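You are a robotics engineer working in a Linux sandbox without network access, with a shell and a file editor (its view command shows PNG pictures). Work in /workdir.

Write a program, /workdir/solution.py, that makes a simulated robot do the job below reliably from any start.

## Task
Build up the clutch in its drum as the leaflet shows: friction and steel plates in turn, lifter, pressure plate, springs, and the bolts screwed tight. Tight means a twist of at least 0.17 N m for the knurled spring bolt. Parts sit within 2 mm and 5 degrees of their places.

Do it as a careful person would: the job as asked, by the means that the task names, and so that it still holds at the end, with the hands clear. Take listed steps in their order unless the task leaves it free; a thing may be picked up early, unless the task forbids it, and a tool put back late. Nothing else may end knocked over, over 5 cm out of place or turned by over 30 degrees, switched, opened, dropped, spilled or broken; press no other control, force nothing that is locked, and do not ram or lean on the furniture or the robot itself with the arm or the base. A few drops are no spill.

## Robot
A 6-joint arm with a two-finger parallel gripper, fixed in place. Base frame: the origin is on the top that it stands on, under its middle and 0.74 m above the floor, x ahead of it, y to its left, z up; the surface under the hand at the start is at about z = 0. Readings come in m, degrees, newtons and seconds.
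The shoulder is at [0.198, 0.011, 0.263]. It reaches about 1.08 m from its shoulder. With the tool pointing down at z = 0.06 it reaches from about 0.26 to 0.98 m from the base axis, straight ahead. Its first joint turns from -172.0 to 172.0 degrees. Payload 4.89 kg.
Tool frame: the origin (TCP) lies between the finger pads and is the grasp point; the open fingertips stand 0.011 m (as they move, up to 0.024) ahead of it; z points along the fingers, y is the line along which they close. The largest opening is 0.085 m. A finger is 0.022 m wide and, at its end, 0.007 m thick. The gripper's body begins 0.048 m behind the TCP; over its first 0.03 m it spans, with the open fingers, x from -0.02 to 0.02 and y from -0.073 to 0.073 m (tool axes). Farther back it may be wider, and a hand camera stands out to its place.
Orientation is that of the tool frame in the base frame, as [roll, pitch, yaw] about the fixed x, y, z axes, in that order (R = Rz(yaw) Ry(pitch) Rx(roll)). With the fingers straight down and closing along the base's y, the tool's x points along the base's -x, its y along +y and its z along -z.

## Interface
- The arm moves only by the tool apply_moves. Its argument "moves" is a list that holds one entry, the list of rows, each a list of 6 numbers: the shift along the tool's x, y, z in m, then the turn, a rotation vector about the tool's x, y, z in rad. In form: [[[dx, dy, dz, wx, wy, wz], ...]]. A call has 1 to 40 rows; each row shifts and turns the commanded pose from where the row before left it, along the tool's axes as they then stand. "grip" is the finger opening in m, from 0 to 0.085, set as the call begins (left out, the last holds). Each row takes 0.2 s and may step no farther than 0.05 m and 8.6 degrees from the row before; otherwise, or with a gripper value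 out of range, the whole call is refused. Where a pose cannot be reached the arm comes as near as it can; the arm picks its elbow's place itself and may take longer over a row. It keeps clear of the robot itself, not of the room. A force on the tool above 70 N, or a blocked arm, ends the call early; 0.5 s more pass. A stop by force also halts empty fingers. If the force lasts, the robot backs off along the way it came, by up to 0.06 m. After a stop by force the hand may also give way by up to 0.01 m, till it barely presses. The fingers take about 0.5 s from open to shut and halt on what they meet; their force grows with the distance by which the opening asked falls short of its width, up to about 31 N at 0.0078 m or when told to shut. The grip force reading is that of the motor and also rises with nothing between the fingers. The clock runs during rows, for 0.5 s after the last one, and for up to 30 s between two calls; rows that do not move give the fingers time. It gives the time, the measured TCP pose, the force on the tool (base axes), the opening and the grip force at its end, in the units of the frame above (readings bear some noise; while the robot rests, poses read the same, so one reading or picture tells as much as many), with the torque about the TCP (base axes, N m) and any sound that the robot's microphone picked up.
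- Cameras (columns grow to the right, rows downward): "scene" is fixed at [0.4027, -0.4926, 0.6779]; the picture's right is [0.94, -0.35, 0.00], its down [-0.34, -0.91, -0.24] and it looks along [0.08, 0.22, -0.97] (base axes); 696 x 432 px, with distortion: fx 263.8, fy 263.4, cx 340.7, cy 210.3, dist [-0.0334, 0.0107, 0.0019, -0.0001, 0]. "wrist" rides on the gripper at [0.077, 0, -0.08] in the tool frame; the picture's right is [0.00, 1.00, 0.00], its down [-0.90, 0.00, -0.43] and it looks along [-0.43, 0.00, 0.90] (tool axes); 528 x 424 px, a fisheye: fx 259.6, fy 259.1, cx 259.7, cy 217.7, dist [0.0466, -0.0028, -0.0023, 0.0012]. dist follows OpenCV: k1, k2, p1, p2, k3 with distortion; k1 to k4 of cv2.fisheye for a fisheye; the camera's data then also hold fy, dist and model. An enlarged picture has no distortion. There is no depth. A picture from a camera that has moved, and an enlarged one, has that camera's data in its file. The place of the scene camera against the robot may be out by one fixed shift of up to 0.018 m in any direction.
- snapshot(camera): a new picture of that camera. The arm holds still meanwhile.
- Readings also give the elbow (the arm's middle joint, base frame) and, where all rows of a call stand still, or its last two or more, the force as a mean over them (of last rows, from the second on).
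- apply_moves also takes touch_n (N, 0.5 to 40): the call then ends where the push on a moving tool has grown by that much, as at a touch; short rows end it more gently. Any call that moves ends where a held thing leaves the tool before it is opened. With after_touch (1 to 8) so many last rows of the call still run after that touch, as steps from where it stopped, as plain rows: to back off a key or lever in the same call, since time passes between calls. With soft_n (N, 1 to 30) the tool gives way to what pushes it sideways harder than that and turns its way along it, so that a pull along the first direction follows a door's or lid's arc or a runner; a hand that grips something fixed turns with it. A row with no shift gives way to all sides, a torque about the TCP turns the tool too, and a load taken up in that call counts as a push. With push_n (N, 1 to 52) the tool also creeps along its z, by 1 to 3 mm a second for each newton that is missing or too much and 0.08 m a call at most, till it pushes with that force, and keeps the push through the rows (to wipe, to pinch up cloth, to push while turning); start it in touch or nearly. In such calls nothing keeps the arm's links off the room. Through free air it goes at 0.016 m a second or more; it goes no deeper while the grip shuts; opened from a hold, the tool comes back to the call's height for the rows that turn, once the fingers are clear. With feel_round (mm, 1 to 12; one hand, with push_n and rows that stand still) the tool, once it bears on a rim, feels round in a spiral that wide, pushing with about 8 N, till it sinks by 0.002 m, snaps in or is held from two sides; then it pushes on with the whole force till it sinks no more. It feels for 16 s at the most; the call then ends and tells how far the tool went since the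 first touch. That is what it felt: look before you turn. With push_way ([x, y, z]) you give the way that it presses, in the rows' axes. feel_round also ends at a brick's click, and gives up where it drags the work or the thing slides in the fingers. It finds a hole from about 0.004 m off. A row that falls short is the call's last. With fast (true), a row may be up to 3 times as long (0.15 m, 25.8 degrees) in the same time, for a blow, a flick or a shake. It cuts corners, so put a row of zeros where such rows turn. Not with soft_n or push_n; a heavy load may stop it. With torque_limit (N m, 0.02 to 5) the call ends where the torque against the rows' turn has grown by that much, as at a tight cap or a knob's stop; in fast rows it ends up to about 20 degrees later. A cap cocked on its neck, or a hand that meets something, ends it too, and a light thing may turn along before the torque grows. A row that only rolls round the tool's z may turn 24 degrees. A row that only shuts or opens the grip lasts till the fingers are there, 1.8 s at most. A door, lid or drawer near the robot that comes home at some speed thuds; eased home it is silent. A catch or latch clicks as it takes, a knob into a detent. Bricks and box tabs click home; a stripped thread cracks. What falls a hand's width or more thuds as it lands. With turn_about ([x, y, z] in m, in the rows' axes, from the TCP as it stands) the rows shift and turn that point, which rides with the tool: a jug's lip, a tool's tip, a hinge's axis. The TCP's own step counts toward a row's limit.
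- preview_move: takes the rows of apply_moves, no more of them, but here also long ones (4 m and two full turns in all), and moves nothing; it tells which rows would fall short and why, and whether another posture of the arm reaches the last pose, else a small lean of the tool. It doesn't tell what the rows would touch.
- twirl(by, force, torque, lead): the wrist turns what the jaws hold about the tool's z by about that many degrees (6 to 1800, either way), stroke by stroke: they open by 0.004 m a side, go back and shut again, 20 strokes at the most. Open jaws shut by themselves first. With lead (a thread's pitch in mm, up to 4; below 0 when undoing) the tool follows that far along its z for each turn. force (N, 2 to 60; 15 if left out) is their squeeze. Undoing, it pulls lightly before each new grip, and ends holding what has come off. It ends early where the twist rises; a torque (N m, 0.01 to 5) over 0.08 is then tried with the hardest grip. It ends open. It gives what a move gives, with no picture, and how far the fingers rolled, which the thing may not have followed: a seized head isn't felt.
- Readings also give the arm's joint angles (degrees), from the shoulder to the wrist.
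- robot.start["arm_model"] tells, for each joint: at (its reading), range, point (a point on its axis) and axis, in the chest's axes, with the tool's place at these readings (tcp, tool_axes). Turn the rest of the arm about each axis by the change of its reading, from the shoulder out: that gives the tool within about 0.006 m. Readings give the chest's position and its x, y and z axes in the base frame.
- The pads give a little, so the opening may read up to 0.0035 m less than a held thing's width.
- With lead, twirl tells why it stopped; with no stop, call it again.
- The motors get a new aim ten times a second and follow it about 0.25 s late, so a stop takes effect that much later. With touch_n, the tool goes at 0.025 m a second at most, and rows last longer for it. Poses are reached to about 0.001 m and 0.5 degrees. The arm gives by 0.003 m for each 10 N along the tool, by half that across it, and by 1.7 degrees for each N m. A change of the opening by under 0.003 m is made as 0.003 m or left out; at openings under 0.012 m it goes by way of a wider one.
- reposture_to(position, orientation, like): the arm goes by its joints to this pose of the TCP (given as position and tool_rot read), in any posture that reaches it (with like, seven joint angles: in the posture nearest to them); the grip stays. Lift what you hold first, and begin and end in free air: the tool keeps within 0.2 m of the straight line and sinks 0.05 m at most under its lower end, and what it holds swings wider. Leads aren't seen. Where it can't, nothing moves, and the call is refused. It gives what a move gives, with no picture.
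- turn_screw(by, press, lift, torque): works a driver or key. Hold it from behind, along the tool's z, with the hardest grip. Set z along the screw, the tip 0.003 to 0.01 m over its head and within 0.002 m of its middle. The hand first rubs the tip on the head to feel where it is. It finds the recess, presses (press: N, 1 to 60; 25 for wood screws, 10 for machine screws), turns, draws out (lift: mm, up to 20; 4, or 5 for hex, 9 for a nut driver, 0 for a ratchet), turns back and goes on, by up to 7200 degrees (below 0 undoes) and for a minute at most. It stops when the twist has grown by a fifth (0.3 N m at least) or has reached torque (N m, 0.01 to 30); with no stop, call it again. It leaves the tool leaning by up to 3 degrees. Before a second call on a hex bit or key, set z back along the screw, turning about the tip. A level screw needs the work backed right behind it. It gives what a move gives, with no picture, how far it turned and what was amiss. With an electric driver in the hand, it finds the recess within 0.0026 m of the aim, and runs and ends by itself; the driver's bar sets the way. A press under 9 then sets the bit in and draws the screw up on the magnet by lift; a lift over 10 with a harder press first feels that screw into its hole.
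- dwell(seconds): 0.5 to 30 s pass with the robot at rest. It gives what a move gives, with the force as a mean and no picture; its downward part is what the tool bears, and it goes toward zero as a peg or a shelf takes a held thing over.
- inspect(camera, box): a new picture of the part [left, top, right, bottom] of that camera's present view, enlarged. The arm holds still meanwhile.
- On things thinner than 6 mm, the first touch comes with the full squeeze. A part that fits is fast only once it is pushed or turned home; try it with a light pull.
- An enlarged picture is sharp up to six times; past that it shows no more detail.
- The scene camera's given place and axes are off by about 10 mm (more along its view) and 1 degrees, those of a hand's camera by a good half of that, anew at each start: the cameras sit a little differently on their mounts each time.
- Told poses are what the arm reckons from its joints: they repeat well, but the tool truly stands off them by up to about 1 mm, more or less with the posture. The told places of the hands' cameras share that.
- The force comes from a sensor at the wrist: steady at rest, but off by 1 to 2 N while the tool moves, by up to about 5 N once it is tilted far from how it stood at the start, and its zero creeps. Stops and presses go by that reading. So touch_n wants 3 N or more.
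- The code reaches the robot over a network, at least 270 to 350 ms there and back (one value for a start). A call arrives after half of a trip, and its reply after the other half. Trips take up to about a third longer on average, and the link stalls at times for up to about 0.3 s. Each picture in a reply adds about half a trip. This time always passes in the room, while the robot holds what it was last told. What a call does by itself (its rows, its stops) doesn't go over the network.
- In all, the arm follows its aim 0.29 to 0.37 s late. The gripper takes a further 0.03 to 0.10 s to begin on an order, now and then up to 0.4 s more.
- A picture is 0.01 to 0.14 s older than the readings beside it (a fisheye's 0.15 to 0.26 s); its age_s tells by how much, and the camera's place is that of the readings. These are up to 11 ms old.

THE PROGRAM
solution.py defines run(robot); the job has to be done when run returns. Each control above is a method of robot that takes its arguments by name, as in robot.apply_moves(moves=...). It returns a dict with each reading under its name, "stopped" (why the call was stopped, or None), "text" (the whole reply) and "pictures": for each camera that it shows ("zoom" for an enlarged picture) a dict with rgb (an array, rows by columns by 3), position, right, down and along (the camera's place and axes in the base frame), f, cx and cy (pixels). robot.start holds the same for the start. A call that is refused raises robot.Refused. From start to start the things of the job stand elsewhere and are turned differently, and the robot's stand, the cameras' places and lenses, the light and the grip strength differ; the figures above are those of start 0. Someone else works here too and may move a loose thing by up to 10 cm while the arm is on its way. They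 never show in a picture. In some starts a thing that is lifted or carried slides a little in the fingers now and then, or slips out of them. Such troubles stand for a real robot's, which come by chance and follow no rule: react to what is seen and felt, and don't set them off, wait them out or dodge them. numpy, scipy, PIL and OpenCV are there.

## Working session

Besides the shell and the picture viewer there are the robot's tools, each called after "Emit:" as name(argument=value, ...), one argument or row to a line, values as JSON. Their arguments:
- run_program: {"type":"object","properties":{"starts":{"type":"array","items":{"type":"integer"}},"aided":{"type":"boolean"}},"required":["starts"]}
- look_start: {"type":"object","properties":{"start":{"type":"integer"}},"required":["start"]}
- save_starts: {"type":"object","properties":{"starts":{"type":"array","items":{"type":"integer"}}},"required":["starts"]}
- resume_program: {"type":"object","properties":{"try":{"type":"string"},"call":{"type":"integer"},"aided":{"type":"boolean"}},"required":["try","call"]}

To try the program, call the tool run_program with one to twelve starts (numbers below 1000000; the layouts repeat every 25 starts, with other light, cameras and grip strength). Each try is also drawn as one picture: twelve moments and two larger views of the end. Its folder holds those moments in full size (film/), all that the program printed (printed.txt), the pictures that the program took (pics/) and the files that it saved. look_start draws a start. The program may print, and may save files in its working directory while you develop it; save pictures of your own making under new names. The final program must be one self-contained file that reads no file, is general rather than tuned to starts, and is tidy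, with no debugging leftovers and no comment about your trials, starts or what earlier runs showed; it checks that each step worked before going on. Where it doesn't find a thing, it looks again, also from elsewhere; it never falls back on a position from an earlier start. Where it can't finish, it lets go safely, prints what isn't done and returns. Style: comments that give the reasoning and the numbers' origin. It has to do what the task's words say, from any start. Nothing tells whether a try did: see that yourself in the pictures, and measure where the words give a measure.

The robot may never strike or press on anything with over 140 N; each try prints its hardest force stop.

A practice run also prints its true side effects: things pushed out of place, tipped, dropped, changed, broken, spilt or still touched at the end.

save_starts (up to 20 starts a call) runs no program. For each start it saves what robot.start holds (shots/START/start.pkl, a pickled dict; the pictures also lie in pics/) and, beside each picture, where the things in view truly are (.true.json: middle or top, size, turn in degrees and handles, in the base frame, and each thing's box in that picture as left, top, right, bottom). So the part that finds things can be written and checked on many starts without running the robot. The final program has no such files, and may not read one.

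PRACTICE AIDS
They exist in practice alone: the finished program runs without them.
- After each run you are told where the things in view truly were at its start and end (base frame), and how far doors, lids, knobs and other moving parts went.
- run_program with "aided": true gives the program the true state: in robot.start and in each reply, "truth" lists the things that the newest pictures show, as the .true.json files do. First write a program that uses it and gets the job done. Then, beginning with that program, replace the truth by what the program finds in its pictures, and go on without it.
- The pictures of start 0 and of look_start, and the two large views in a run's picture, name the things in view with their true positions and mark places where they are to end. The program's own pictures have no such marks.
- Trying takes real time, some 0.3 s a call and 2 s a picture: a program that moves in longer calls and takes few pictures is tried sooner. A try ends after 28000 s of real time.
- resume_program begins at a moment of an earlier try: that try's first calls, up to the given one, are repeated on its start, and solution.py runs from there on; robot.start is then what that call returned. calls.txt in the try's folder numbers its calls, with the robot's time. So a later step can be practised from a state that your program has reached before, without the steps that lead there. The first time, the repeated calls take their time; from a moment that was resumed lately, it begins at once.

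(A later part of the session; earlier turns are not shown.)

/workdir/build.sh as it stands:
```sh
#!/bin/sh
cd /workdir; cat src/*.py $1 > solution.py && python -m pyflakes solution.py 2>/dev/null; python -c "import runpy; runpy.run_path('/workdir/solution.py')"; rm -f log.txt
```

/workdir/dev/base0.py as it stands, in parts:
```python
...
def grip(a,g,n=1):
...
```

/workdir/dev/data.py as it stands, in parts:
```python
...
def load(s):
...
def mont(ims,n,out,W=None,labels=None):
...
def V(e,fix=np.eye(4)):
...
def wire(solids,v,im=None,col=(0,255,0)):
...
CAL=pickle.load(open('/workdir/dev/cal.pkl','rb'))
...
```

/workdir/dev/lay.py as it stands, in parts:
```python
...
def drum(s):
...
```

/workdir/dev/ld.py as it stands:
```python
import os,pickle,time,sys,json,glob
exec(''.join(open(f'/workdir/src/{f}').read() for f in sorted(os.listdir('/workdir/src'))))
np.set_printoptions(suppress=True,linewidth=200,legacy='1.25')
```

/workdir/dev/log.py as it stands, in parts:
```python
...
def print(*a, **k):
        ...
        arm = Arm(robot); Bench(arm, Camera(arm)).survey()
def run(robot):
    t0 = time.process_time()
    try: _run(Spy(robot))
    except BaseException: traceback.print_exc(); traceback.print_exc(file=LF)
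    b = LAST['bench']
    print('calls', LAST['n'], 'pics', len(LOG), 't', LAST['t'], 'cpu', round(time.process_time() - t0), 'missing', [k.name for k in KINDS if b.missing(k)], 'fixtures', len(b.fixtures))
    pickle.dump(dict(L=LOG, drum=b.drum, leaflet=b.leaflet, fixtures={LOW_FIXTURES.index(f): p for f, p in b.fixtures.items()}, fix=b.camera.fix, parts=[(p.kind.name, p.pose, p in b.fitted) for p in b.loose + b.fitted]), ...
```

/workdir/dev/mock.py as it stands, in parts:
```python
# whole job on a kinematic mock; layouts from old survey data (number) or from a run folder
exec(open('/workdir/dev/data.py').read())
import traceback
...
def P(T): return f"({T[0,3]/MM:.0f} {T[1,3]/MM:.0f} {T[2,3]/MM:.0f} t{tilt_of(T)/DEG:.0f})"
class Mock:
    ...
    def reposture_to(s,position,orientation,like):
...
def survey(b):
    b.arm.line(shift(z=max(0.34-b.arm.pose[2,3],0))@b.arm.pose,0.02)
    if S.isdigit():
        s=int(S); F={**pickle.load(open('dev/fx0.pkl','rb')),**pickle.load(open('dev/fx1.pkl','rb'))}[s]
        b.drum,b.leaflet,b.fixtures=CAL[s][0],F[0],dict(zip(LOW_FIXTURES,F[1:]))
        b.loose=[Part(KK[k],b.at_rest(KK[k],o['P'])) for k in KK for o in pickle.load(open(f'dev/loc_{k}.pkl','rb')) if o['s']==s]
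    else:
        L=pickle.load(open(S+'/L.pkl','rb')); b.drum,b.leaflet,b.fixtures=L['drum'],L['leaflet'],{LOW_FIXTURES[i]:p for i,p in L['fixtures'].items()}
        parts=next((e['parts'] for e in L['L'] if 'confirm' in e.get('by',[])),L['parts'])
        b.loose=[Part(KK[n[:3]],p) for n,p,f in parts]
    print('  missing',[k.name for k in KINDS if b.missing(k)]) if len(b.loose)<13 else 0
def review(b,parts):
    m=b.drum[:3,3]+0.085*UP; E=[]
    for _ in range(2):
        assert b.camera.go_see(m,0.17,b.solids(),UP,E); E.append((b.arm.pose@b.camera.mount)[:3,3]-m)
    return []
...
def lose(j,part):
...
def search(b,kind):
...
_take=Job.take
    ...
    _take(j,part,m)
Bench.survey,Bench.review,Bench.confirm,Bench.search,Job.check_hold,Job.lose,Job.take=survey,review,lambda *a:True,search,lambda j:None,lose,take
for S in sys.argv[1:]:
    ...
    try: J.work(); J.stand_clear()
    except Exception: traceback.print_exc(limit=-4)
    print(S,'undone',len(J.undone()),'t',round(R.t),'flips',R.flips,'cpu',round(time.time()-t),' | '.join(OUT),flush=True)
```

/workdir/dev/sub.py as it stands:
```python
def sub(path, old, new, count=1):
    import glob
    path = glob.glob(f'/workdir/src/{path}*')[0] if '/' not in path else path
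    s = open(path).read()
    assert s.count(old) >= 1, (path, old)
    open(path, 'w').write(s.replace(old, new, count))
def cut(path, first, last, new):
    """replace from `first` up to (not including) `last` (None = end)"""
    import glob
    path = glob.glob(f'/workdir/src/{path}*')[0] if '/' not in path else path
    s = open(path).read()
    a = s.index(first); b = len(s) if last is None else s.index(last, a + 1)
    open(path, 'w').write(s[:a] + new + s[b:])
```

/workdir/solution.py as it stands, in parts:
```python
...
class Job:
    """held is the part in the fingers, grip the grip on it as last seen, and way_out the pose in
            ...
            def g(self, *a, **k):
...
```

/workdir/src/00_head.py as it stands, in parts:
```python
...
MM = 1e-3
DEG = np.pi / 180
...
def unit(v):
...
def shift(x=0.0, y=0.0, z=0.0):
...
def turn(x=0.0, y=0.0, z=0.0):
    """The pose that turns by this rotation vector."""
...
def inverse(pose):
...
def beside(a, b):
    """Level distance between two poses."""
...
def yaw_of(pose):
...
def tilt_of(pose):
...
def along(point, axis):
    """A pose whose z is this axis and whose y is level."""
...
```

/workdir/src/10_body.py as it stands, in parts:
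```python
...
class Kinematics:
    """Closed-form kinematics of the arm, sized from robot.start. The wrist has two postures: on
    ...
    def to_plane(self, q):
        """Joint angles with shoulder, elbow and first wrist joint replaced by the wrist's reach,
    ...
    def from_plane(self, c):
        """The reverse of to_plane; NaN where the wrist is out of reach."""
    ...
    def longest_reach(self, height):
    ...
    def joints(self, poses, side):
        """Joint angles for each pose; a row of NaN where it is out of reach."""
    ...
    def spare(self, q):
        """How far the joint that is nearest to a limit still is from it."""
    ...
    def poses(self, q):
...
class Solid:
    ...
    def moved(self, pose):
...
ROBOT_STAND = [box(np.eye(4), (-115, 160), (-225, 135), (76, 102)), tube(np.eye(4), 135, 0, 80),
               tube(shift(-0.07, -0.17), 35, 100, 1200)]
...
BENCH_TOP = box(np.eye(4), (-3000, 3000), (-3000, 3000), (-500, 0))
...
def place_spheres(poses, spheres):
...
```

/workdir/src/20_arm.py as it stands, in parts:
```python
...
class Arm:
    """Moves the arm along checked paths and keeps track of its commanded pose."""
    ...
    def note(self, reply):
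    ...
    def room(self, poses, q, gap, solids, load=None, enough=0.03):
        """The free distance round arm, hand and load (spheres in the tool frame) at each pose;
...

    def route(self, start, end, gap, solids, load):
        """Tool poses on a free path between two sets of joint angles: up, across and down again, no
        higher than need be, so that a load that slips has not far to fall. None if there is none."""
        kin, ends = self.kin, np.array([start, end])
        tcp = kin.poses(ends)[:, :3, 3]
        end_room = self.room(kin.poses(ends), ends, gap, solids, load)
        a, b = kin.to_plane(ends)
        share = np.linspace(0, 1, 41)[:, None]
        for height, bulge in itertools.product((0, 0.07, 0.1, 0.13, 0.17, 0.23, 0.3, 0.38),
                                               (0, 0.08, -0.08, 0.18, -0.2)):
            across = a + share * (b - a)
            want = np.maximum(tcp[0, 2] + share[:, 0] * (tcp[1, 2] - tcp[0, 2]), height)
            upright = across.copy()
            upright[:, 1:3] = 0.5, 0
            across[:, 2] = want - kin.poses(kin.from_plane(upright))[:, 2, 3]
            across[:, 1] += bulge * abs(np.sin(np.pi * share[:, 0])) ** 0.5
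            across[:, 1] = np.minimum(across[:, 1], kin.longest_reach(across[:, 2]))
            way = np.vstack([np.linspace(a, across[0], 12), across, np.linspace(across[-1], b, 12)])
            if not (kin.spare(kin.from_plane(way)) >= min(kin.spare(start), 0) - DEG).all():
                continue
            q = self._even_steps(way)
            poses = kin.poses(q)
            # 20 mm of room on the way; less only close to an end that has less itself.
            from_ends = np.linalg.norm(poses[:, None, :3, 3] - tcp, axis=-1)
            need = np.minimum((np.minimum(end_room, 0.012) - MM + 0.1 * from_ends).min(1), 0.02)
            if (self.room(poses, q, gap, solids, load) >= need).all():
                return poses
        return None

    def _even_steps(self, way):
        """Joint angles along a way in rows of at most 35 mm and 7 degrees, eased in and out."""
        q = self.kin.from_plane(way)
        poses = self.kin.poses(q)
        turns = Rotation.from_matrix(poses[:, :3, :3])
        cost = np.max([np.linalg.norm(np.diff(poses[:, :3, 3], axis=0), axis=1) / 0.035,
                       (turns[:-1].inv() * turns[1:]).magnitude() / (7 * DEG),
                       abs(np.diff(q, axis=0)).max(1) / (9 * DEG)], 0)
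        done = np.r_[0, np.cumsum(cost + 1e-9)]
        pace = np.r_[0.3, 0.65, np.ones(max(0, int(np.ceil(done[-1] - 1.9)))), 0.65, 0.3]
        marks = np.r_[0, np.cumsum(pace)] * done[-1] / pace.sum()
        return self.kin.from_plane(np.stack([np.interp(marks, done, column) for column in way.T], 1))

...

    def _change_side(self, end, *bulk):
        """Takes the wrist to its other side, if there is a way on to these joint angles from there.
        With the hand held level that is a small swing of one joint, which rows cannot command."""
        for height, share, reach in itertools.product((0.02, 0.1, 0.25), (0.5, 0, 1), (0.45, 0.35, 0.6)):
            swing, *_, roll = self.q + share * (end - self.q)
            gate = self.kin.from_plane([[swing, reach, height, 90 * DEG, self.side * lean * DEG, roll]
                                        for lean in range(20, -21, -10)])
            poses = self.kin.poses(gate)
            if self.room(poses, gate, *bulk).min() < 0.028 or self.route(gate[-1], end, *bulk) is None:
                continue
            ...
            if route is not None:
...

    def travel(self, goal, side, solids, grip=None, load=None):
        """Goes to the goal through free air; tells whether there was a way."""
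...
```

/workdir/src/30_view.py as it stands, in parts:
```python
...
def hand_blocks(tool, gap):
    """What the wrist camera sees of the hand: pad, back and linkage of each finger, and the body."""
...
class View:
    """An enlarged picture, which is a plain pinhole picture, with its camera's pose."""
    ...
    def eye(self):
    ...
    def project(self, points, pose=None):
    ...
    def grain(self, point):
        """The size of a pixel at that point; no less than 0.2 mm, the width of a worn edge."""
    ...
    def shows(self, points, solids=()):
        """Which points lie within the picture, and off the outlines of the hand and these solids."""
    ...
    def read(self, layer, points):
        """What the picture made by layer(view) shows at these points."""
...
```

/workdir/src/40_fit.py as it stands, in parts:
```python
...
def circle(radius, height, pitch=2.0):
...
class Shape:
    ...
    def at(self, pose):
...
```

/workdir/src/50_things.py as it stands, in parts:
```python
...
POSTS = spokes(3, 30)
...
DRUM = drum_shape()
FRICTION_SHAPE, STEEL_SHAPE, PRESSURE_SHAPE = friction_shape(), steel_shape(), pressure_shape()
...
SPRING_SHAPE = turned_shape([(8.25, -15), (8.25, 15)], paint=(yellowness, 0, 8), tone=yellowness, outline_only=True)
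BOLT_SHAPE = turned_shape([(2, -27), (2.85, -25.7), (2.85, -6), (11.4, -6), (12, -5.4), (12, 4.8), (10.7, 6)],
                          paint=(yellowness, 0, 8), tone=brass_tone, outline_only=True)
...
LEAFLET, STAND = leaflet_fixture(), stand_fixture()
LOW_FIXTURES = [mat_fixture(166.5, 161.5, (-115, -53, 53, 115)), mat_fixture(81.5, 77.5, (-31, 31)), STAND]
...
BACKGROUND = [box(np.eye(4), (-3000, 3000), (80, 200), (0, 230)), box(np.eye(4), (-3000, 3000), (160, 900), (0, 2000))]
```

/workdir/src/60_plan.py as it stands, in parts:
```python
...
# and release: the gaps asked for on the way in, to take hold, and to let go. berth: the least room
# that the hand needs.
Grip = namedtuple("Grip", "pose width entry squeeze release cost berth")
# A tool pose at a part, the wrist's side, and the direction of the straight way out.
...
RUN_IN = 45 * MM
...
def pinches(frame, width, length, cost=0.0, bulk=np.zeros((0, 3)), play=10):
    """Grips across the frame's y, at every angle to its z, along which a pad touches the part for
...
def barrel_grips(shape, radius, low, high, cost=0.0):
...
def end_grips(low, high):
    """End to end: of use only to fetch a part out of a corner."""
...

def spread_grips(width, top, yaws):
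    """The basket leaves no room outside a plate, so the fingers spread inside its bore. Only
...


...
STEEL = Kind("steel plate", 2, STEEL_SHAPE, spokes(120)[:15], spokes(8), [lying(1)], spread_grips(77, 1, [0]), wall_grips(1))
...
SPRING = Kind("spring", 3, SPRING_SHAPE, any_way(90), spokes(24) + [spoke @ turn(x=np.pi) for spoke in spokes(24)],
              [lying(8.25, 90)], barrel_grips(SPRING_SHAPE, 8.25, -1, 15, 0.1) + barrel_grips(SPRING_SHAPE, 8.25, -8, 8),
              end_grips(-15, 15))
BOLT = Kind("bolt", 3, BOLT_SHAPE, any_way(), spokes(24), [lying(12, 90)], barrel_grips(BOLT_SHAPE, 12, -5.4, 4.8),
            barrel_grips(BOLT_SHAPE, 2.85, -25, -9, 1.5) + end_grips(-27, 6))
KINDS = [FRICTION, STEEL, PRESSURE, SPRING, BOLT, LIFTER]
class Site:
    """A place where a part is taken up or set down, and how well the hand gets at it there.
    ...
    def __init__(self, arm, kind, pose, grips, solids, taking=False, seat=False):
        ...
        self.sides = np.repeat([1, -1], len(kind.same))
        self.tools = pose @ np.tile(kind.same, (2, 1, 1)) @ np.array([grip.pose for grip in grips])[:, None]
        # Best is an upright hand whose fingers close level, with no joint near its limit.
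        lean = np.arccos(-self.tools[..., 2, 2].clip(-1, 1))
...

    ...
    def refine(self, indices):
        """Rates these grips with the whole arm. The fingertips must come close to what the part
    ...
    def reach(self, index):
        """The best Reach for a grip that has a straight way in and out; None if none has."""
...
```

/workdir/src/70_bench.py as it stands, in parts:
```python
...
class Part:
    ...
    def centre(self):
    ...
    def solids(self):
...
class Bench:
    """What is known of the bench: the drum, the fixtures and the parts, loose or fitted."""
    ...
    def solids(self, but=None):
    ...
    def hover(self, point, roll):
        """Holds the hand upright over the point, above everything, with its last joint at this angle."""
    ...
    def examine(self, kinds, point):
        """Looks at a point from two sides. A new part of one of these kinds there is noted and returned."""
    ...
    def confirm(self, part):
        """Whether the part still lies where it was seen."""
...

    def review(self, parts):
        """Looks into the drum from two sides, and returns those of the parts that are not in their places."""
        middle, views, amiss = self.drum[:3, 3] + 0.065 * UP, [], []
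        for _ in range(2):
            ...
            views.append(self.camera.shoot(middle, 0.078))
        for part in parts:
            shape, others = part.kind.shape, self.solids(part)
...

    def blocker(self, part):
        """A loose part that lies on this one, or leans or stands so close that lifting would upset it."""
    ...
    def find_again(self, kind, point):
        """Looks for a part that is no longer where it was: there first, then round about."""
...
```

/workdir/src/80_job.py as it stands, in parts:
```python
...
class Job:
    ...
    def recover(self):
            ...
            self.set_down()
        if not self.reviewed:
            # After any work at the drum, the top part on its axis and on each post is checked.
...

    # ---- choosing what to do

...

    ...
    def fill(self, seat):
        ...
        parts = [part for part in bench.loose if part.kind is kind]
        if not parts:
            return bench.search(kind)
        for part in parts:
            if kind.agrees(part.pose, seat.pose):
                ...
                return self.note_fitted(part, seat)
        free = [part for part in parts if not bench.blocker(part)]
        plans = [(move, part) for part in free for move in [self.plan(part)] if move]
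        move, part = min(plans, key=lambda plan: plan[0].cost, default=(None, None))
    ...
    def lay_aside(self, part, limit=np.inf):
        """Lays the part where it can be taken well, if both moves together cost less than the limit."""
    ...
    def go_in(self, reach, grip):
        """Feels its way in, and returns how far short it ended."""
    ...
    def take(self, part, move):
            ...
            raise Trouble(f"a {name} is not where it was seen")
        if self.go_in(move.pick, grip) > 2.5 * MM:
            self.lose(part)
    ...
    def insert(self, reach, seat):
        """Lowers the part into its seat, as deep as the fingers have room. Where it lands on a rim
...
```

```bash
cd /workdir && python - <<'EOF'
import sys; sys.path.insert(0,'/workdir/dev')
from sub import *
M='/workdir/dev/mock.py'
sub(M, "    print('  missing'", "    lf,b.leaflet=b.leaflet,None; b.hover(b.drum[:3,3],0); b.leaflet=lf\n    print('  missing'")
sub(M, "Bench.survey,Bench.review", '''_go=Job.go_to
def go_to(j,reach,gap=None):
    try: _go(j,reach,gap)
    except Trouble:
        if not os.environ.get('D'): raise
        a=j.arm; load = None if j.held is None else place_spheres(inverse(j.grip.pose)[None], j.held.kind.spheres)[0]
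        goal=shift(*reach.way*RUN_IN)@reach.tool; e=a.kin.joints(goal,reach.side)[0]; W=j.bench.solids(); g=max(a.gap,gap or 0)
        print('NOWAY',j.held and j.held.kind.name,P(a.pose),(a.q/DEG).round(),'->',P(goal),(e/DEG).round(),'gap',g)
        ends=np.array([a.q,e]); print(' end room',a.room(a.kin.poses(ends),ends,g,W,load)/MM)
        c=a.kin.to_plane(ends)
        for k in (0,1):
            w=np.tile(c[k],(8,1)); w[:,2]+=np.arange(8)*0.03; q=a.kin.from_plane(w); print(' up',(a.room(a.kin.poses(q),q,g,W,load)/MM).round(),(a.kin.spare(q)/DEG).round())
        for up in (0,0.1,0.2):
            w=np.linspace(c[0],c[1],14); w[:,2]+=up; q=a.kin.from_plane(w); print(' across',up,(a.room(a.kin.poses(q),q,g,W,load)/MM).round(),(a.room(a.kin.poses(q),q,g,[],load)/MM).round(),(a.kin.spare(q)/DEG).min().round())
        raise SystemError
Job.go_to=go_to
Bench.survey,Bench.review''')
sub(M, "    except Exception: traceback", "    except SystemError: pass\n    except Exception: traceback")
EOF
export OMP_NUM_THREADS=1 D=1; (timeout 500 python dev/mock.py 0 3 5 8 10 > /tmp/a.txt 2>&1 &  timeout 500 python dev/mock.py 15 22 23 12 > /tmp/b.txt 2>&1; wait); cat /tmp/a.txt /tmp/b.txt | uniq -c | cut -c1-400
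```

```text
     10 Setback: no way to take hold of a spring.
      1 0 undone 7 t 483 flips 0 cpu 287 *ste(935 -319 15 t0) 1.6 w13 0/0 | *lif(544 -401 10 t110) 1.2 w12 0/0 | lif(600 -44 10 t110) 2.7 w21 60/50
      1 3 undone 0 t 1310 flips 0 cpu 28 *bol(107 183 12 t90) 1.1 w24 40/40
      1 5 undone 0 t 1367 flips 0 cpu 38 *lif(417 396 10 t110) 2.1 w8 10/10 | lif(40 579 10 t110) 2.6 w21 60/50 | *bol(105 136 12 t90) 3.6 w24 61/60
      1   missing ['pressure plate', 'bolt']
      1 8 undone 0 t 1405 flips 2 cpu 67 *lif(326 174 10 t110) 1.6 w21 20/20 | lif(70 372 10 t110) 2.9 w21 60/50 | *spr(376 292 17 t90) 3.4 w30 0/15 | *bol(199 378 12 t90) 0.6 w24 20/20
      1 NOWAY spring (158 -520 71 t130) [-104.   44.   90.   87.   69.   19.] -> (324 -451 134 t140) [-93.  20. 130. 147.  50. -94.] gap 0.0165
      1  end room [24.18537404 19.19660978]
      1  up [ 24.  13.   4.  -4. -11. -15. -18. -19.] [51. 51. 51. 51. 51. 51. 51. 51.]
      1  up [19. 30. 30. 30. 30. 30. 30. 30.] [23. 24. 26. 28. 30. 32. 32. 32.]
      1  across 0 [24. 19. 15. 12.  8.  1. -2. -3. -3. -3. -1.  4. 14. 19.] [30. 30. 30. 30. 30. 30. 30. 30. 30. 30. 30. 30. 30. 30.] 23.0
      1  across 0.1 [ -7.  -9. -11. -11.  -9.  -5.  -0.   6.  14.  23.  30.  30.  30.  30.] [30. 30. 30. 30. 30. 30. 30. 30. 30. 30. 30. 30. 30. 30.] 28.0
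      1  across 0.2 [-19. -17. -13.  -6.   2.  11.  22.  30.  30.  30.  30.  30.  30.  30.] [30. 30. 30. 30. 30. 30. 30. 30. 30. 30. 30. 30. 30. 30.] 32.0
      1 10 undone 9 t 410 flips 4 cpu 19 *lif(489 -654 30 t2) 1.0 w12 18/20
      1 NOWAY bolt (723 -244 67 t119) [-20.  79.  23.  49. 126. -24.] -> (457 -346 74 t150) [-69.  29. 133. 174.  62. -66.] gap 0.024
      1  end room [ 8.47457365 30.        ]
      1  up [    8.     8.    16.    16.    12.     8. -1000. -1000.] [ 7.  7.  5.  3. -1. -8. nan nan]
      1  up [30. 30. 30. 30. 30. 30. 30. 30.] [20. 20. 20. 21. 23. 25. 27. 29.]
      1  across 0 [  8.  17.   3.  -3.  -9. -21. -26. -26. -22. -15.  -6.   4.  23.  30.] [23. 30. 30. 30. 30. 30. 30. 30. 30. 30. 30. 30. 30. 30.] 7.0
      1  across 0.1 [15. 30. 30. 30. 30. 30. 30. 30. 30. 30. 30. 30. 30. 30.] [15. 30. 30. 30. 30. 30. 30. 30. 30. 30. 30. 30. 30. 30.] 2.0
      1  across 0.2 [-1000.    25.    30.    30.    30.    30.    30.    30.    30.    30.    30.    30.    30.    30.] [-1000.    25.    30.    30.    30.    30.    30.    30.    30.    30.    30.    30.    30.    30.] nan
      1 15 undone 5 t 521 flips 4 cpu 28 spr(627 -226 8 t90) 2.6 w16 40/50 | *bol(707 -251 6 t179) 2.4 w24 61/30
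      1 NOWAY None (289 -395 169 t148) [ -95.    4.  141.  151.   58. -151.] -> (154 -677 70 t130) [-108.   48.   86.  109.   45.   56.] gap 0.085
      1  end room [17.87399508 29.62251692]
      1  up [18. 18. 18. 18. 18. 18. 18. 18.] [12. 14. 16. 16. 16. 16. 16. 16.]
      1  up [ 30.  18.   7.  -4. -13. -20. -26. -30.] [27. 27. 27. 27. 27. 27. 27. 27.]
      1  across 0 [ 18.  27.  24.  19.   5.  -5. -11. -13. -11.  -6.   1.  10.  19.  30.] [30. 30. 30. 30. 30. 30. 30. 30. 30. 30. 30. 30. 30. 30.] 12.0
      1  across 0.1 [ 18.  28.  23.  20.  18.  23.  19.   2. -12. -20. -24. -22. -16.  -7.] [30. 30. 30. 30. 30. 30. 30. 30. 30. 30. 30. 30. 30. 30.] 16.0
      1  across 0.2 [ 18.  26.  24.  20.  17.  14.  18.  28.  17.  -2. -17. -27. -31. -29.] [30. 30. 30. 30. 30. 30. 30. 30. 30. 30. 30. 30. 30. 30.] 16.0
      1 22 undone 9 t 385 flips 4 cpu 17 *ste(217 -62 15 t0) 2.5 w13 20/20
      1 23 undone 0 t 1451 flips 0 cpu 52 *ste(955 -243 15 t0) 1.7 w13 20/20 | *ste(921 -408 15 t0) 1.7 w13 10/10 | *lif(351 -514 10 t110) 1.7 w21 0/0 | lif(610 -91 10 t110) 2.7 w21 60/50 | *bol(286 -41 12 t90) 1.0 w24 40/40 | *bol(499 -242 22 t90) 1.4 w24 0/0
      1 12 undone 0 t 1279 flips 2 cpu 24 
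```

```bash
cd /workdir && cat > /tmp/e.py <<'EOF'
import sys; sys.path.insert(0,'/workdir/dev')
from sub import *
cut('20', '''    def route(self''', '''    def _even_steps(''', '''    def route(self, start, end, gap, solids, load):
        """Tool poses on a free path between two sets of joint angles; None if none is found.
        A way is a row of points in the terms of Kinematics.to_plane."""
        kin, ends = self.kin, np.array([start, end])
        tcp = kin.poses(ends)[:, :3, 3]
        end_room = self.room(kin.poses(ends), ends, gap, solids, load)

        def is_free(way):
            if not (kin.spare(kin.from_plane(way)) >= min(kin.spare(start), 0) - DEG).all():
                return False
            q = self._even_steps(way)
            poses = kin.poses(q)
            # 20 mm of room on the way; less only close to an end that has less itself.
            from_ends = np.linalg.norm(poses[:, None, :3, 3] - tcp, axis=-1)
            need = np.minimum((np.minimum(end_room, 0.012) - MM + 0.1 * from_ends).min(1), 0.02)
            return (self.room(poses, q, gap, solids, load) >= need).all()

        a, b = kin.to_plane(ends)
        ways = itertools.chain(filter(is_free, self._arches(a, b, *tcp[:, 2])), self._detours(a, b, is_free))
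        return next((kin.poses(self._even_steps(way)) for way in ways), None)

    def _arches(self, a, b, first_height, last_height):
        """Ways up, across and down again. The low ones come first, so that a load that slips has not
        far to fall."""
        kin, share = self.kin, np.linspace(0, 1, 41)
        for height, bulge in itertools.product((0, 0.07, 0.1, 0.13, 0.17, 0.23, 0.3, 0.38),
                                               (0, 0.08, -0.08, 0.18, -0.2)):
            across = np.linspace(a, b, len(share))
            wanted = np.maximum(np.linspace(first_height, last_height, len(share)), height)
            at_shoulder_height = across * [1, 0, 0, 1, 1, 1] + [0, 0.5, 0, 0, 0, 0]
            across[:, 2] = wanted - kin.poses(kin.from_plane(at_shoulder_height))[:, 2, 3]
            across[:, 1] += bulge * abs(np.sin(np.pi * share)) ** 0.5
            across[:, 1] = np.minimum(across[:, 1], kin.longest_reach(across[:, 2]))
            yield np.vstack([np.linspace(a, across[0], 12), across, np.linspace(across[-1], b, 12)])

    @staticmethod
    def _detours(a, b, is_free):
        """For the tight spots: grows a tree of free legs from either end, by chance, and joins them."""
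        chance, stride = np.random.default_rng(0), np.array([0.15, 0.06, 0.06, 0.25, 0.25, 0.35])
        trees = [a[None]], [b[None]]
        for order in (1, -1) * 200:
            own, other = trees[::order]
            way = own[chance.integers(len(own))]
            tip = way[-1] + chance.uniform(0, 0.4) * (other[0][0] - way[-1]) + chance.normal(size=6) * stride
            leg = np.linspace(way[-1], tip, 12)
            if is_free(leg):
                own.append(np.vstack([way, leg]))
                nearest = min(other, key=lambda branch: np.linalg.norm((branch[-1] - tip) / stride))
                bridge = np.linspace(tip, nearest[-1], 30)
                if is_free(bridge):
                    yield np.vstack([own[-1], bridge, nearest[::-1]])[::order]

''')
cut('20', '''    def _change_side(''', '''    def travel(''', '''    def _gates(self, end, *bulk):
        """Free places to take the wrist to its other side, on the way to these joint angles. With the
        hand held level that is a small swing of one joint."""
        for height, share, reach in itertools.product((0.02, 0.1, 0.25), (0.5, 0, 1), (0.45, 0.35, 0.6)):
            swing, *_, roll = self.q + share * (end - self.q)
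            gate = self.kin.from_plane([[swing, reach, height, 90 * DEG, self.side * lean * DEG, roll]
                                        for lean in range(20, -21, -10)])
            if self.room(self.kin.poses(gate), gate, *bulk).min() > 0.028:
                yield gate[0], gate[-1]

    def _change_side(self, end, *bulk):
        """Changes the wrist's side, which rows cannot command, if there is a way on from there."""
        for before, after in itertools.islice(self._gates(end, *bulk), 3):
            route = self.route(self.q, before, *bulk)
            if route is not None and self.route(after, end, *bulk) is not None:
                self._take(route, route[-1])
                pose = self.kin.poses(after)[0]
                angles = Rotation.from_matrix(pose[:3, :3]).as_euler("xyz", degrees=True)
                self.note(self.robot.reposture_to(position=pose[:3, 3].tolist(), orientation=angles.tolist(),
                                                  like=np.insert(after / DEG, 2, 0).tolist()))
                return

''')
EOF
python /tmp/e.py; cat dev/why.py; export OMP_NUM_THREADS=1 D=1; (timeout 500 python dev/mock.py 10 22 > /tmp/a.txt 2>&1 &  timeout 500 python dev/mock.py 15 runs/029_start4 > /tmp/b.txt 2>&1; wait); cat /tmp/a.txt /tmp/b.txt | uniq -c | cut -c1-400
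```

```text
exec(open('/workdir/dev/data.py').read())
FX={**pickle.load(open('dev/fx0.pkl','rb')),**pickle.load(open('dev/fx1.pkl','rb'))}
class R: pass
for s,xy in ((13,(.17,.045)),(0,(.055,-.248))):
    R.start=pickle.load(open(f'shots/{s}/start.pkl','rb')); arm=Arm(R); kin=arm.kin; D=CAL[s][0]; F=FX[s]
    o=min([o for o in pickle.load(open('dev/loc_spr.pkl','rb')) if o['s']==s],key=lambda o:np.linalg.norm(o['P'][:2,3]-xy)); pose=along(o['P'][:3,3],o['P'][:3,2]); print(pose[:3,2:].T.round(4))
    W=ROBOT_STAND+[BENCH_TOP]+DRUM.at(D); X=LEAFLET.at(F[0])+[b.moved(F[0]) for b in BACKGROUND]+[x for f,p in zip(LOW_FIXTURES,F[1:]) for x in f.at(p)]
    S=Site(arm,SPRING,pose,SPRING.all_grips,W+X,True); print(np.isfinite(S.cost).sum()); S.refine(np.arange(len(S.grips))); c=S.cost.min(1); print(np.isfinite(S.cost).sum())
    for i in np.argsort(c)[:3]:
        w=S.cost[i].argmin(); tool=S.tools[i,w]; print(i,c[i],S.reach(i) is not None)
        for way in (UP,unit(UP-tool[:3,2]),-tool[:3,2]): print('  ',(S.room(np.array([shift(*way*o)@tool for o in np.linspace(0,RUN_IN,10)]),S.sides[w],S.gaps[i])/MM).round(1))
      1 10 undone 0 t 1359 flips 4 cpu 31 *lif(489 -654 30 t2) 1.0 w12 18/20
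      1 22 undone 0 t 1401 flips 4 cpu 29 *ste(217 -62 15 t0) 2.5 w13 20/20 | *bol(422 -465 12 t90) 0.6 w24 10/10
      1 15 undone 0 t 1377 flips 4 cpu 25 spr(627 -226 8 t90) 2.6 w16 40/50 | *bol(707 -251 6 t179) 2.4 w24 61/30 | *bol(655 -107 21 t90) 1.0 w24 0/0
      1 runs/029_start4 undone 0 t 1295 flips 4 cpu 17 spr(662 -319 16 t90) 2.6 w16 30/60
```

```bash
cd /workdir && export OMP_NUM_THREADS=1; timeout 400 python dev/why.py; cat > dev/v1.py <<'EOF'
exec(open('/workdir/dev/data.py').read())
ims=[]
for s,xy in ((13,(.17,.045)),(0,(.055,-.248))):
    im=cv2.imread(f'/workdir/runs/024_start{s}/film.png')[600:,:640,::-1]; ims.append(im)
    L=load(s); pt=np.array([[*xy,0.008]])
    vs=[V(e,CAL[s][1]) for e in L]; vs=[v for v in vs if v.shows(pt,ROBOT_STAND)[0]]
    v=min(vs,key=lambda v:abs(v.grain(pt[0])-0.0006)); im=wire(ROBOT_STAND,v); cv2.circle(im,tuple(int(c) for c in v.project(pt)[0]),25,(255,0,255),1); ims.append(cv2.resize(im,(400,400)))
mont(ims,2,'/workdir/dev/o.png')
EOF
python dev/v1.py
```

```text
[[-0.9561 -0.293  -0.0062]
 [ 0.1699  0.0446  0.0084]]
181
14
823 0.8407731341255693 True
   [2.4 5.  5.  5.  5.  5.  5.  5.  5.  5. ]
   [2.4 5.  5.  5.  5.  5.  5.  5.  5.  5. ]
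   [2.4 5.  5.  5.  5.  5.  5.  5.  5.  5. ]
818 0.8636339033080129 True
   [3.5 5.  5.  4.2 3.8 3.8 3.8 3.8 3.8 3.9]
   [3.5 5.  5.  5.  5.  5.  5.  5.  5.  5. ]
   [3.5 5.  5.  5.  5.  5.  5.  5.  5.  5. ]
819 0.8664790714217214 True
   [2.1 5.  5.  4.1 3.4 3.4 3.4 3.4 3.4 3.4]
   [2.1 5.  5.  5.  5.  5.  5.  5.  5.  5. ]
   [2.1 5.  5.  5.  5.  5.  5.  5.  5.  5. ]
[[-0.9788  0.2004  0.0417]
 [ 0.0555 -0.2479  0.0077]]
410
4
2347 1.4626704548096128 False
   [  1.8   1.7  -1.5  -4.7  -7.8 -11.  -14.2 -17.3 -20.4 -23.5]
   [  1.8   2.3  -0.3  -2.8  -5.3  -7.8 -10.3 -12.7 -15.1 -17.4]
   [  1.8   3.1   1.3  -0.4  -2.1  -3.8  -5.4  -7.   -8.5 -10. ]
2326 1.4626704548096128 False
   [  1.8   1.7  -1.5  -4.7  -7.8 -11.  -14.2 -17.3 -20.4 -23.5]
   [  1.8   2.3  -0.3  -2.8  -5.3  -7.8 -10.3 -12.7 -15.1 -17.4]
   [  1.8   3.1   1.3  -0.4  -2.1  -3.8  -5.4  -7.   -8.5 -10. ]
2345 1.8520755339955755 False
   [  1.6   0.6  -2.6  -5.8  -9.  -12.2 -15.4 -18.6 -21.7 -24.8]
   [  1.6   1.2  -1.4  -4.   -6.5  -9.  -11.5 -14.  -16.4 -18.7]
   [  1.6   2.    0.2  -1.6  -3.3  -5.   -6.6  -8.2  -9.8 -11.3]
```

View /workdir/dev/o.png

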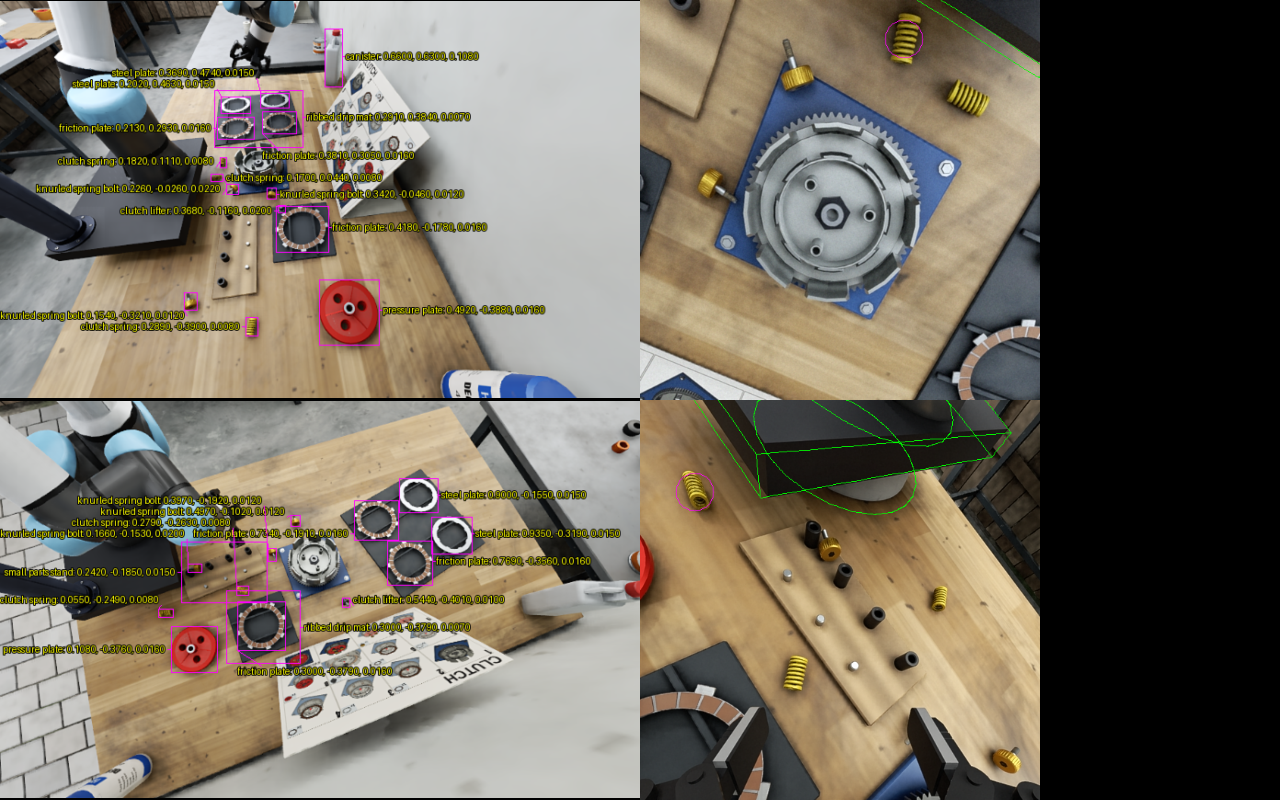

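```bash
cd /workdir; python - <<'EOF'
import json,glob
for s in (0,25,1,26,13):
    T={}
    for f in glob.glob(f'shots/{s}/**/*.true.json',recursive=True):
        j=json.load(open(f)); j=j if isinstance(j,list) else j.get('things',j)
        for t in j:
            if 'spring' in t['name'] or 'lifter' in t['name']: T[tuple(t.get('centre') or t.get('middle'))]=t['name'][-6:]
    print(s,T)
EOF
```

```text
0 {(0.544, -0.401, 0.01): 'lifter', (0.055, -0.249, 0.008): 'spring', (0.29, -0.039, 0.008): 'spring', (0.279, -0.263, 0.008): 'spring', (0.497, -0.102, 0.012): 'g bolt', (0.166, -0.153, 0.02): 'g bolt', (0.397, -0.192, 0.012): 'g bolt'}
25 {(0.544, -0.401, 0.01): 'lifter', (0.055, -0.249, 0.008): 'spring', (0.29, -0.039, 0.008): 'spring', (0.279, -0.263, 0.008): 'spring', (0.497, -0.102, 0.012): 'g bolt', (0.166, -0.153, 0.02): 'g bolt', (0.397, -0.192, 0.012): 'g bolt'}
1 {(0.547, -0.461, 0.014): 'lifter', (0.244, -0.332, 0.008): 'spring', (0.179, -0.33, 0.008): 'spring', (0.503, -0.117, 0.008): 'spring', (0.28, -0.273, 0.02): 'g bolt', (0.425, -0.232, 0.012): 'g bolt', (0.189, -0.251, 0.02): 'g bolt'}
26 {(0.547, -0.461, 0.014): 'lifter', (0.244, -0.331, 0.008): 'spring', (0.179, -0.33, 0.008): 'spring', (0.503, -0.117, 0.008): 'spring', (0.28, -0.273, 0.02): 'g bolt', (0.425, -0.232, 0.012): 'g bolt', (0.189, -0.251, 0.02): 'g bolt'}
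13 {(0.368, -0.116, 0.02): 'lifter', (0.17, 0.044, 0.008): 'spring', (0.182, 0.111, 0.008): 'spring', (0.289, -0.39, 0.008): 'spring', (0.342, -0.046, 0.012): 'g bolt', (0.226, -0.026, 0.022): 'g bolt', (0.154, -0.321, 0.012): 'g bolt'}
```

```bash
cd /workdir && cat > dev/why.py <<'EOF'
exec(open('/workdir/dev/data.py').read())
FX={**pickle.load(open('dev/fx0.pkl','rb')),**pickle.load(open('dev/fx1.pkl','rb'))}
class R: pass
ln=lambda T:int(round(np.arccos(-T[2,2].clip(-1,1))/DEG))
for s,xy in ((13,(.17,.045)),(0,(.055,-.248))):
    R.start=pickle.load(open(f'shots/{s}/start.pkl','rb')); arm=Arm(R); kin=arm.kin; D=CAL[s][0]; F=FX[s]
    print(kin.foot,kin.offset,kin.tool,kin.wrist,R.start['arm_model']['range'])
    o=min([o for o in pickle.load(open('dev/loc_spr.pkl','rb')) if o['s']==s],key=lambda o:np.linalg.norm(o['P'][:2,3]-xy)); pose=along(o['P'][:3,3]*[1,1,0]+[0,0,.0082],unit(o['P'][:3,2]*[1,1,0]))
    W=ROBOT_STAND+[BENCH_TOP]+DRUM.at(D); X=LEAFLET.at(F[0])+[b.moved(F[0]) for b in BACKGROUND]+[x for f,p in zip(LOW_FIXTURES,F[1:]) for x in f.at(p)]
    X+=[x for o in pickle.load(open('dev/loc_bol.pkl','rb')) if o['s']==s for x in BOLT_SHAPE.at(o['P'])]
    X+=PRESSURE_SHAPE.at(D@shift(z=.061))+[x for i in (0,1) for x in SPRING_SHAPE.at(D@POSTS[i]@shift(z=.0615))]
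    for skew in (0,15,-15,30,-30,40,-40):
        G=pinches(np.eye(4),16.5,16,play=10+abs(skew)*0.5)
        p=shift(*pose[:3,3])@turn(z=skew*DEG)@shift(*-pose[:3,3])@pose
        S=Site(arm,SPRING,p,G,W+X,True); n=np.isfinite(S.cost).sum(); S.refine(np.arange(len(G))); c=S.cost.min(1)+[g.cost for g in G]
        out=[]
        for i in np.argsort(c)[:min(12,np.isfinite(c).sum())]:
            r=S.reach(i)
            if r: out.append(f'{G[i].cost:.1f}+{r.cost:.1f} z{r.tool[:3,2].round(1)} s{r.side} w{r.way[2]:.1f}')
        print(s,skew,n,np.isfinite(S.cost).sum(),out[:3])
EOF
OMP_NUM_THREADS=1 timeout 500 python dev/why.py
```

```text
[0.06   0.     0.2631] 0.13406107 0.24208591999999998 0.09994411000000002 [[-170.0, 170.0], [-95.0, 112.0], [0.0, 0.0], [2.0, 164.0], [-66.0, 273.0], [-170.0, 170.0], [-175.0, 175.0]]
13 0 74 0 []
13 15 76 0 []
13 -15 68 2 ['1.3+1.3 z[-0.5 -0.  -0.9] s-1 w1.0', '1.3+1.3 z[-0.5 -0.  -0.9] s-1 w1.0']
13 30 120 0 []
13 -30 58 6 ['1.3+1.0 z[-0.3  0.1 -0.9] s-1 w1.0', '1.3+1.0 z[-0.3  0.1 -0.9] s-1 w1.0', '0.8+1.7 z[-0.3  0.1 -0.9] s-1 w0.9']
13 40 136 0 []
13 -40 28 0 []
[0.06   0.     0.2628] 0.13400562000000002 0.2421403 0.09998613999999997 [[-170.0, 170.0], [-95.0, 112.0], [0.0, 0.0], [2.0, 164.0], [-66.0, 273.0], [-170.0, 170.0], [-175.0, 175.0]]
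0 0 246 0 []
0 15 156 0 []
0 -15 314 0 []
0 30 306 0 []
0 -30 290 26 ['1.2+0.3 z[-0.6  0.5 -0.6] s1 w0.9', '1.2+0.3 z[-0.6  0.5 -0.6] s1 w0.9', '1.3+0.3 z[-0.6  0.5 -0.6] s1 w0.9']
0 40 262 0 []
0 -40 288 50 ['1.2+0.1 z[-0.4  0.5 -0.8] s1 w0.9', '1.2+0.1 z[-0.4  0.5 -0.8] s1 w0.9', '1.2+0.1 z[-0.4  0.5 -0.8] s1 w0.9']
```

```bash
cd /workdir && cat > /tmp/e.py <<'EOF'
import sys; sys.path.insert(0,'/workdir/dev')
from sub import *
sub('60', '''# that the hand needs.
Grip = namedtuple("Grip", "pose width entry squeeze release cost berth")''', '''# that the hand needs. skew: how the tool stands turned from its pose till the fingers square the part up.
Grip = namedtuple("Grip", "pose width entry squeeze release cost berth skew", defaults=[np.eye(4)])''')
sub('60', '''def spread_grips(''', '''def askew(grips):
    """Closing pads swing a lying cylinder into line, so the hand may also come at it slantwise."""
    return [grip._replace(skew=turn(x=angle * DEG), entry=grip.entry + abs(angle) / 2 * MM, cost=grip.cost + abs(angle) / 30)
            for grip in grips if grip.cost < 1.35 for angle in (-33, -17, 17, 33)]


def spread_grips(''')
sub('60', "              end_grips(-15, 15))", "              end_grips(-15, 15) + askew(barrel_grips(SPRING_SHAPE, 8.25, -8, 8)))")
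sub('60', "        self.tools = pose @ np.tile(kind.same, (2, 1, 1)) @ np.array([grip.pose for grip in grips])[:, None]\n",
 "        hands = np.array([grip.skew @ grip.pose if taking else grip.pose for grip in grips])\n        self.tools = pose @ np.tile(kind.same, (2, 1, 1)) @ hands[:, None]\n")
D='/workdir/dev/log.py'
sub(D, "def run(robot):\n    t0", '''_insert = Job.insert
def insert(self, reach, seat):
    # injection for testing coax: only where INJECT lists this drum place
    if seat.kind is STEEL and seat.tries <= 2 and seat is self.seats[1] and any(np.linalg.norm(seat.pose[:2, 3] - xy) < 0.005 for xy in INJECT):
        reach = reach._replace(tool=shift(0.001) @ reach.tool @ turn(z=14 * DEG)); say('INJECT')
    return _insert(self, reach, seat)
Job.insert = insert
INJECT = [(0.608, 0.240)]
def run(robot):
    t0''')
EOF
python /tmp/e.py; export OMP_NUM_THREADS=1 D=1; (timeout 500 python dev/mock.py 0 8 > /tmp/a.txt 2>&1 &  timeout 500 python dev/mock.py 13 18 > /tmp/b.txt 2>&1; wait); cat /tmp/a.txt /tmp/b.txt | uniq -c | cut -c1-400
cat > dev/revt.py <<'EOF'
# replays review / confirm / examine offline on logged pictures
exec(open('/workdir/dev/data.py').read())
import types
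K={k.name:k for k in KINDS}
def say(*a): print(*a)
def truth_err(k,p): return ''
def P(T): return f"({T[0,3]/MM:.1f} {T[1,3]/MM:.1f} {T[2,3]/MM:.1f} y{yaw_of(T)/DEG:.0f} t{tilt_of(T)/DEG:.0f})"
def bench_at(L,i,n=2):
    E=L['L']; b=Bench(None,None); b.drum,b.leaflet,b.fixtures=L['drum'],L['leaflet'],{LOW_FIXTURES[k]:p for k,p in L['fixtures'].items()}
    b.arm=types.SimpleNamespace(kin=types.SimpleNamespace(foot=np.array([.06,0,.263])))
    for nm,p,f in E[i]['parts']: (b.fitted if f else b.loose).append(Part(K[nm],p))
    it=itertools.cycle([VV(e) for e in E[i:i+n]])
    b.camera=types.SimpleNamespace(go_see=lambda *a:True,shoot=lambda *a:next(it))
    return b
def VV(e): return View(e['pic'],e['fix'],hand_blocks(e['tool'],e['gap']),e['target'])
if __name__=='__main__' and sys.argv[0].endswith('revt.py'):
    for s,i,kind in ((4,115,BOLT),(6,112,SPRING)):
        L=load(f'runs/029_start{s}/L.pkl'); b=bench_at(L,i); print([p.kind.name for p in b.review(b.fitted[-1:]+b.fitted[8:9])]); p=b.fitted.pop()
        if s==6: b.fitted.pop(8)
        r=b.examine([kind],np.r_[p.centre[:2],0.075]); print(r and P(r.pose),[(t['centre'],t['tilt']) for t in L['L'][i]['truth'] if 'spring' in t['name']])
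    L=load('runs/029_start4/L.pkl')
    for i in (86,94,112):
        b=bench_at(L,i,1); b.confirm(min(b.loose,key=lambda p:np.linalg.norm(p.centre-L['L'][i]['target'])))
EOF
python dev/revt.py
```

```text
      1 0 undone 0 t 1409 flips 2 cpu 66 *ste(935 -319 15 t0) 1.6 w13 0/0 | *lif(544 -401 10 t110) 1.2 w12 0/0 | lif(600 -44 10 t110) 2.7 w21 60/50 | *spr(55 -248 8 t90) 2.9 w16 50/50 | bol(396 -181 12 t90) 3.1 w24 33/60
      1   missing ['pressure plate', 'bolt']
      1 8 undone 0 t 1404 flips 2 cpu 74 *lif(326 174 10 t110) 1.6 w21 20/20 | lif(70 372 10 t110) 2.9 w21 60/50 | *spr(376 292 17 t90) 3.4 w30 0/15 | *bol(199 378 12 t90) 0.6 w24 20/20
      1   missing ['bolt']
      1 13 undone 0 t 1570 flips 15 cpu 49 *lif(368 -116 19 t0) 1.0 w12 10/10 | *spr(170 45 8 t90) 3.2 w16 30/30 | *bol(233 -18 21 t90) 1.5 w24 10/10
      1 18 undone 0 t 1357 flips 0 cpu 87 *lif(279 334 10 t110) 1.3 w12 0/0 | lif(75 434 10 t110) 2.7 w21 60/50 | spr(218 484 15 t59) 2.9 w16 13/60 | *bol(473 104 12 t90) 0.6 w24 0/0
    sits bolt 0.29 (-0.7 -4.5 0.3 y0 t0) 
    sits spring 0.3 (0.3 0.0 0.0 y-0 t0) 
['bolt', 'spring']
(552.4 -117.8 85.7 y46 t30) [([0.58, -0.163, 0.062], 180), ([0.595, -0.113, 0.062], 0), ([0.544, -0.126, 0.062], 176), ([0.397, -0.196, 0.012], 90), ([0.548, -0.122, 0.078], 34), ([0.594, -0.113, 0.078], 0)]
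    sits bolt 0.32 (-2.6 -2.8 -0.3 y0 t1) 
    sits spring 0.0 (0.0 0.0 0.0 y0 t0) 
['bolt', 'spring']
(508.4 -64.6 70.0 y-132 t87) [([0.545, -0.127, 0.062], 0), ([0.508, -0.064, 0.071], 90), ([0.558, -0.077, 0.062], 0), ([0.559, -0.078, 0.078], 0), ([0.605, -0.205, 0.012], 90), ([0.579, -0.071, 0.079], 180)]
    confirm 0.97 1.0 1.0
    confirm 0.98 1.1 1.0
    confirm 0.87 1.1 0.8
```

```bash
cd /workdir && cat > /tmp/e.py <<'EOF'
import sys; sys.path.insert(0,'/workdir/dev')
from sub import *
cut('80', '''        if not self.reviewed:''', '''    # ---- choosing''', '''        while self.strays or not self.reviewed:
            if self.strays:
                part = self.strays.pop()
                height = min(part.centre[2], 0.075 if self.bench.in_drum(part) else 0.016)
                self.bench.find_again(part.kind, np.r_[part.centre[:2], height])
            else:
                amiss = self.bench.review()
                self.reviewed = not amiss
                for part in amiss:
                    print(f"Setback: a {part.kind.name} is not in its place.")
                    self.lose(part)

''')
sub('70', '''    def review(self, parts):
        """Looks into the drum from two sides, and returns those of the parts that are not in their places."""
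''', '''    def in_drum(self, part):
        return beside(part.pose, self.drum) < 0.065 and part.centre[2] > 0.037

    def review(self):
        """Looks from two sides at the top part on the drum's axis and on each post, and returns those
        that are not in their places."""
        parts = [part for index, part in enumerate(self.fitted)
                 if all(beside(part.pose, other.pose) > 0.015 for other in self.fitted[index + 1:] + self.loose)]
''')
sub('80', '''        if not parts:
            return bench.search(kind)
        for part in parts:''', '''        for part in parts:''')
sub('80', '''        free = [part for part in parts if not bench.blocker(part)]
''', '''        # Whatever else has fallen into the drum comes out first; so does a bolt, which may hide its spring.
        if any(self.lay_aside(part) for part in bench.loose if bench.in_drum(part) and (part not in parts or kind is BOLT)):
            return None
        if not parts:
            return bench.search(kind)
        free = [part for part in parts if not bench.blocker(part)]
''')
sub('80', '''        if self.go_in(move.pick, grip) > 2.5 * MM:''', '''        self.reviewed &= not self.bench.in_drum(part)
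        if self.go_in(move.pick, grip) > 2.5 * MM:''')
sub('/workdir/dev/mock.py', "def review(b,parts):", "def review(b):")
EOF
python /tmp/e.py; export OMP_NUM_THREADS=1 D=1; timeout 500 python dev/mock.py 3 && ./build.sh dev/log.py
```

```text
3 undone 0 t 1311 flips 0 cpu 25 *bol(107 183 12 t90) 1.1 w24 40/40
```

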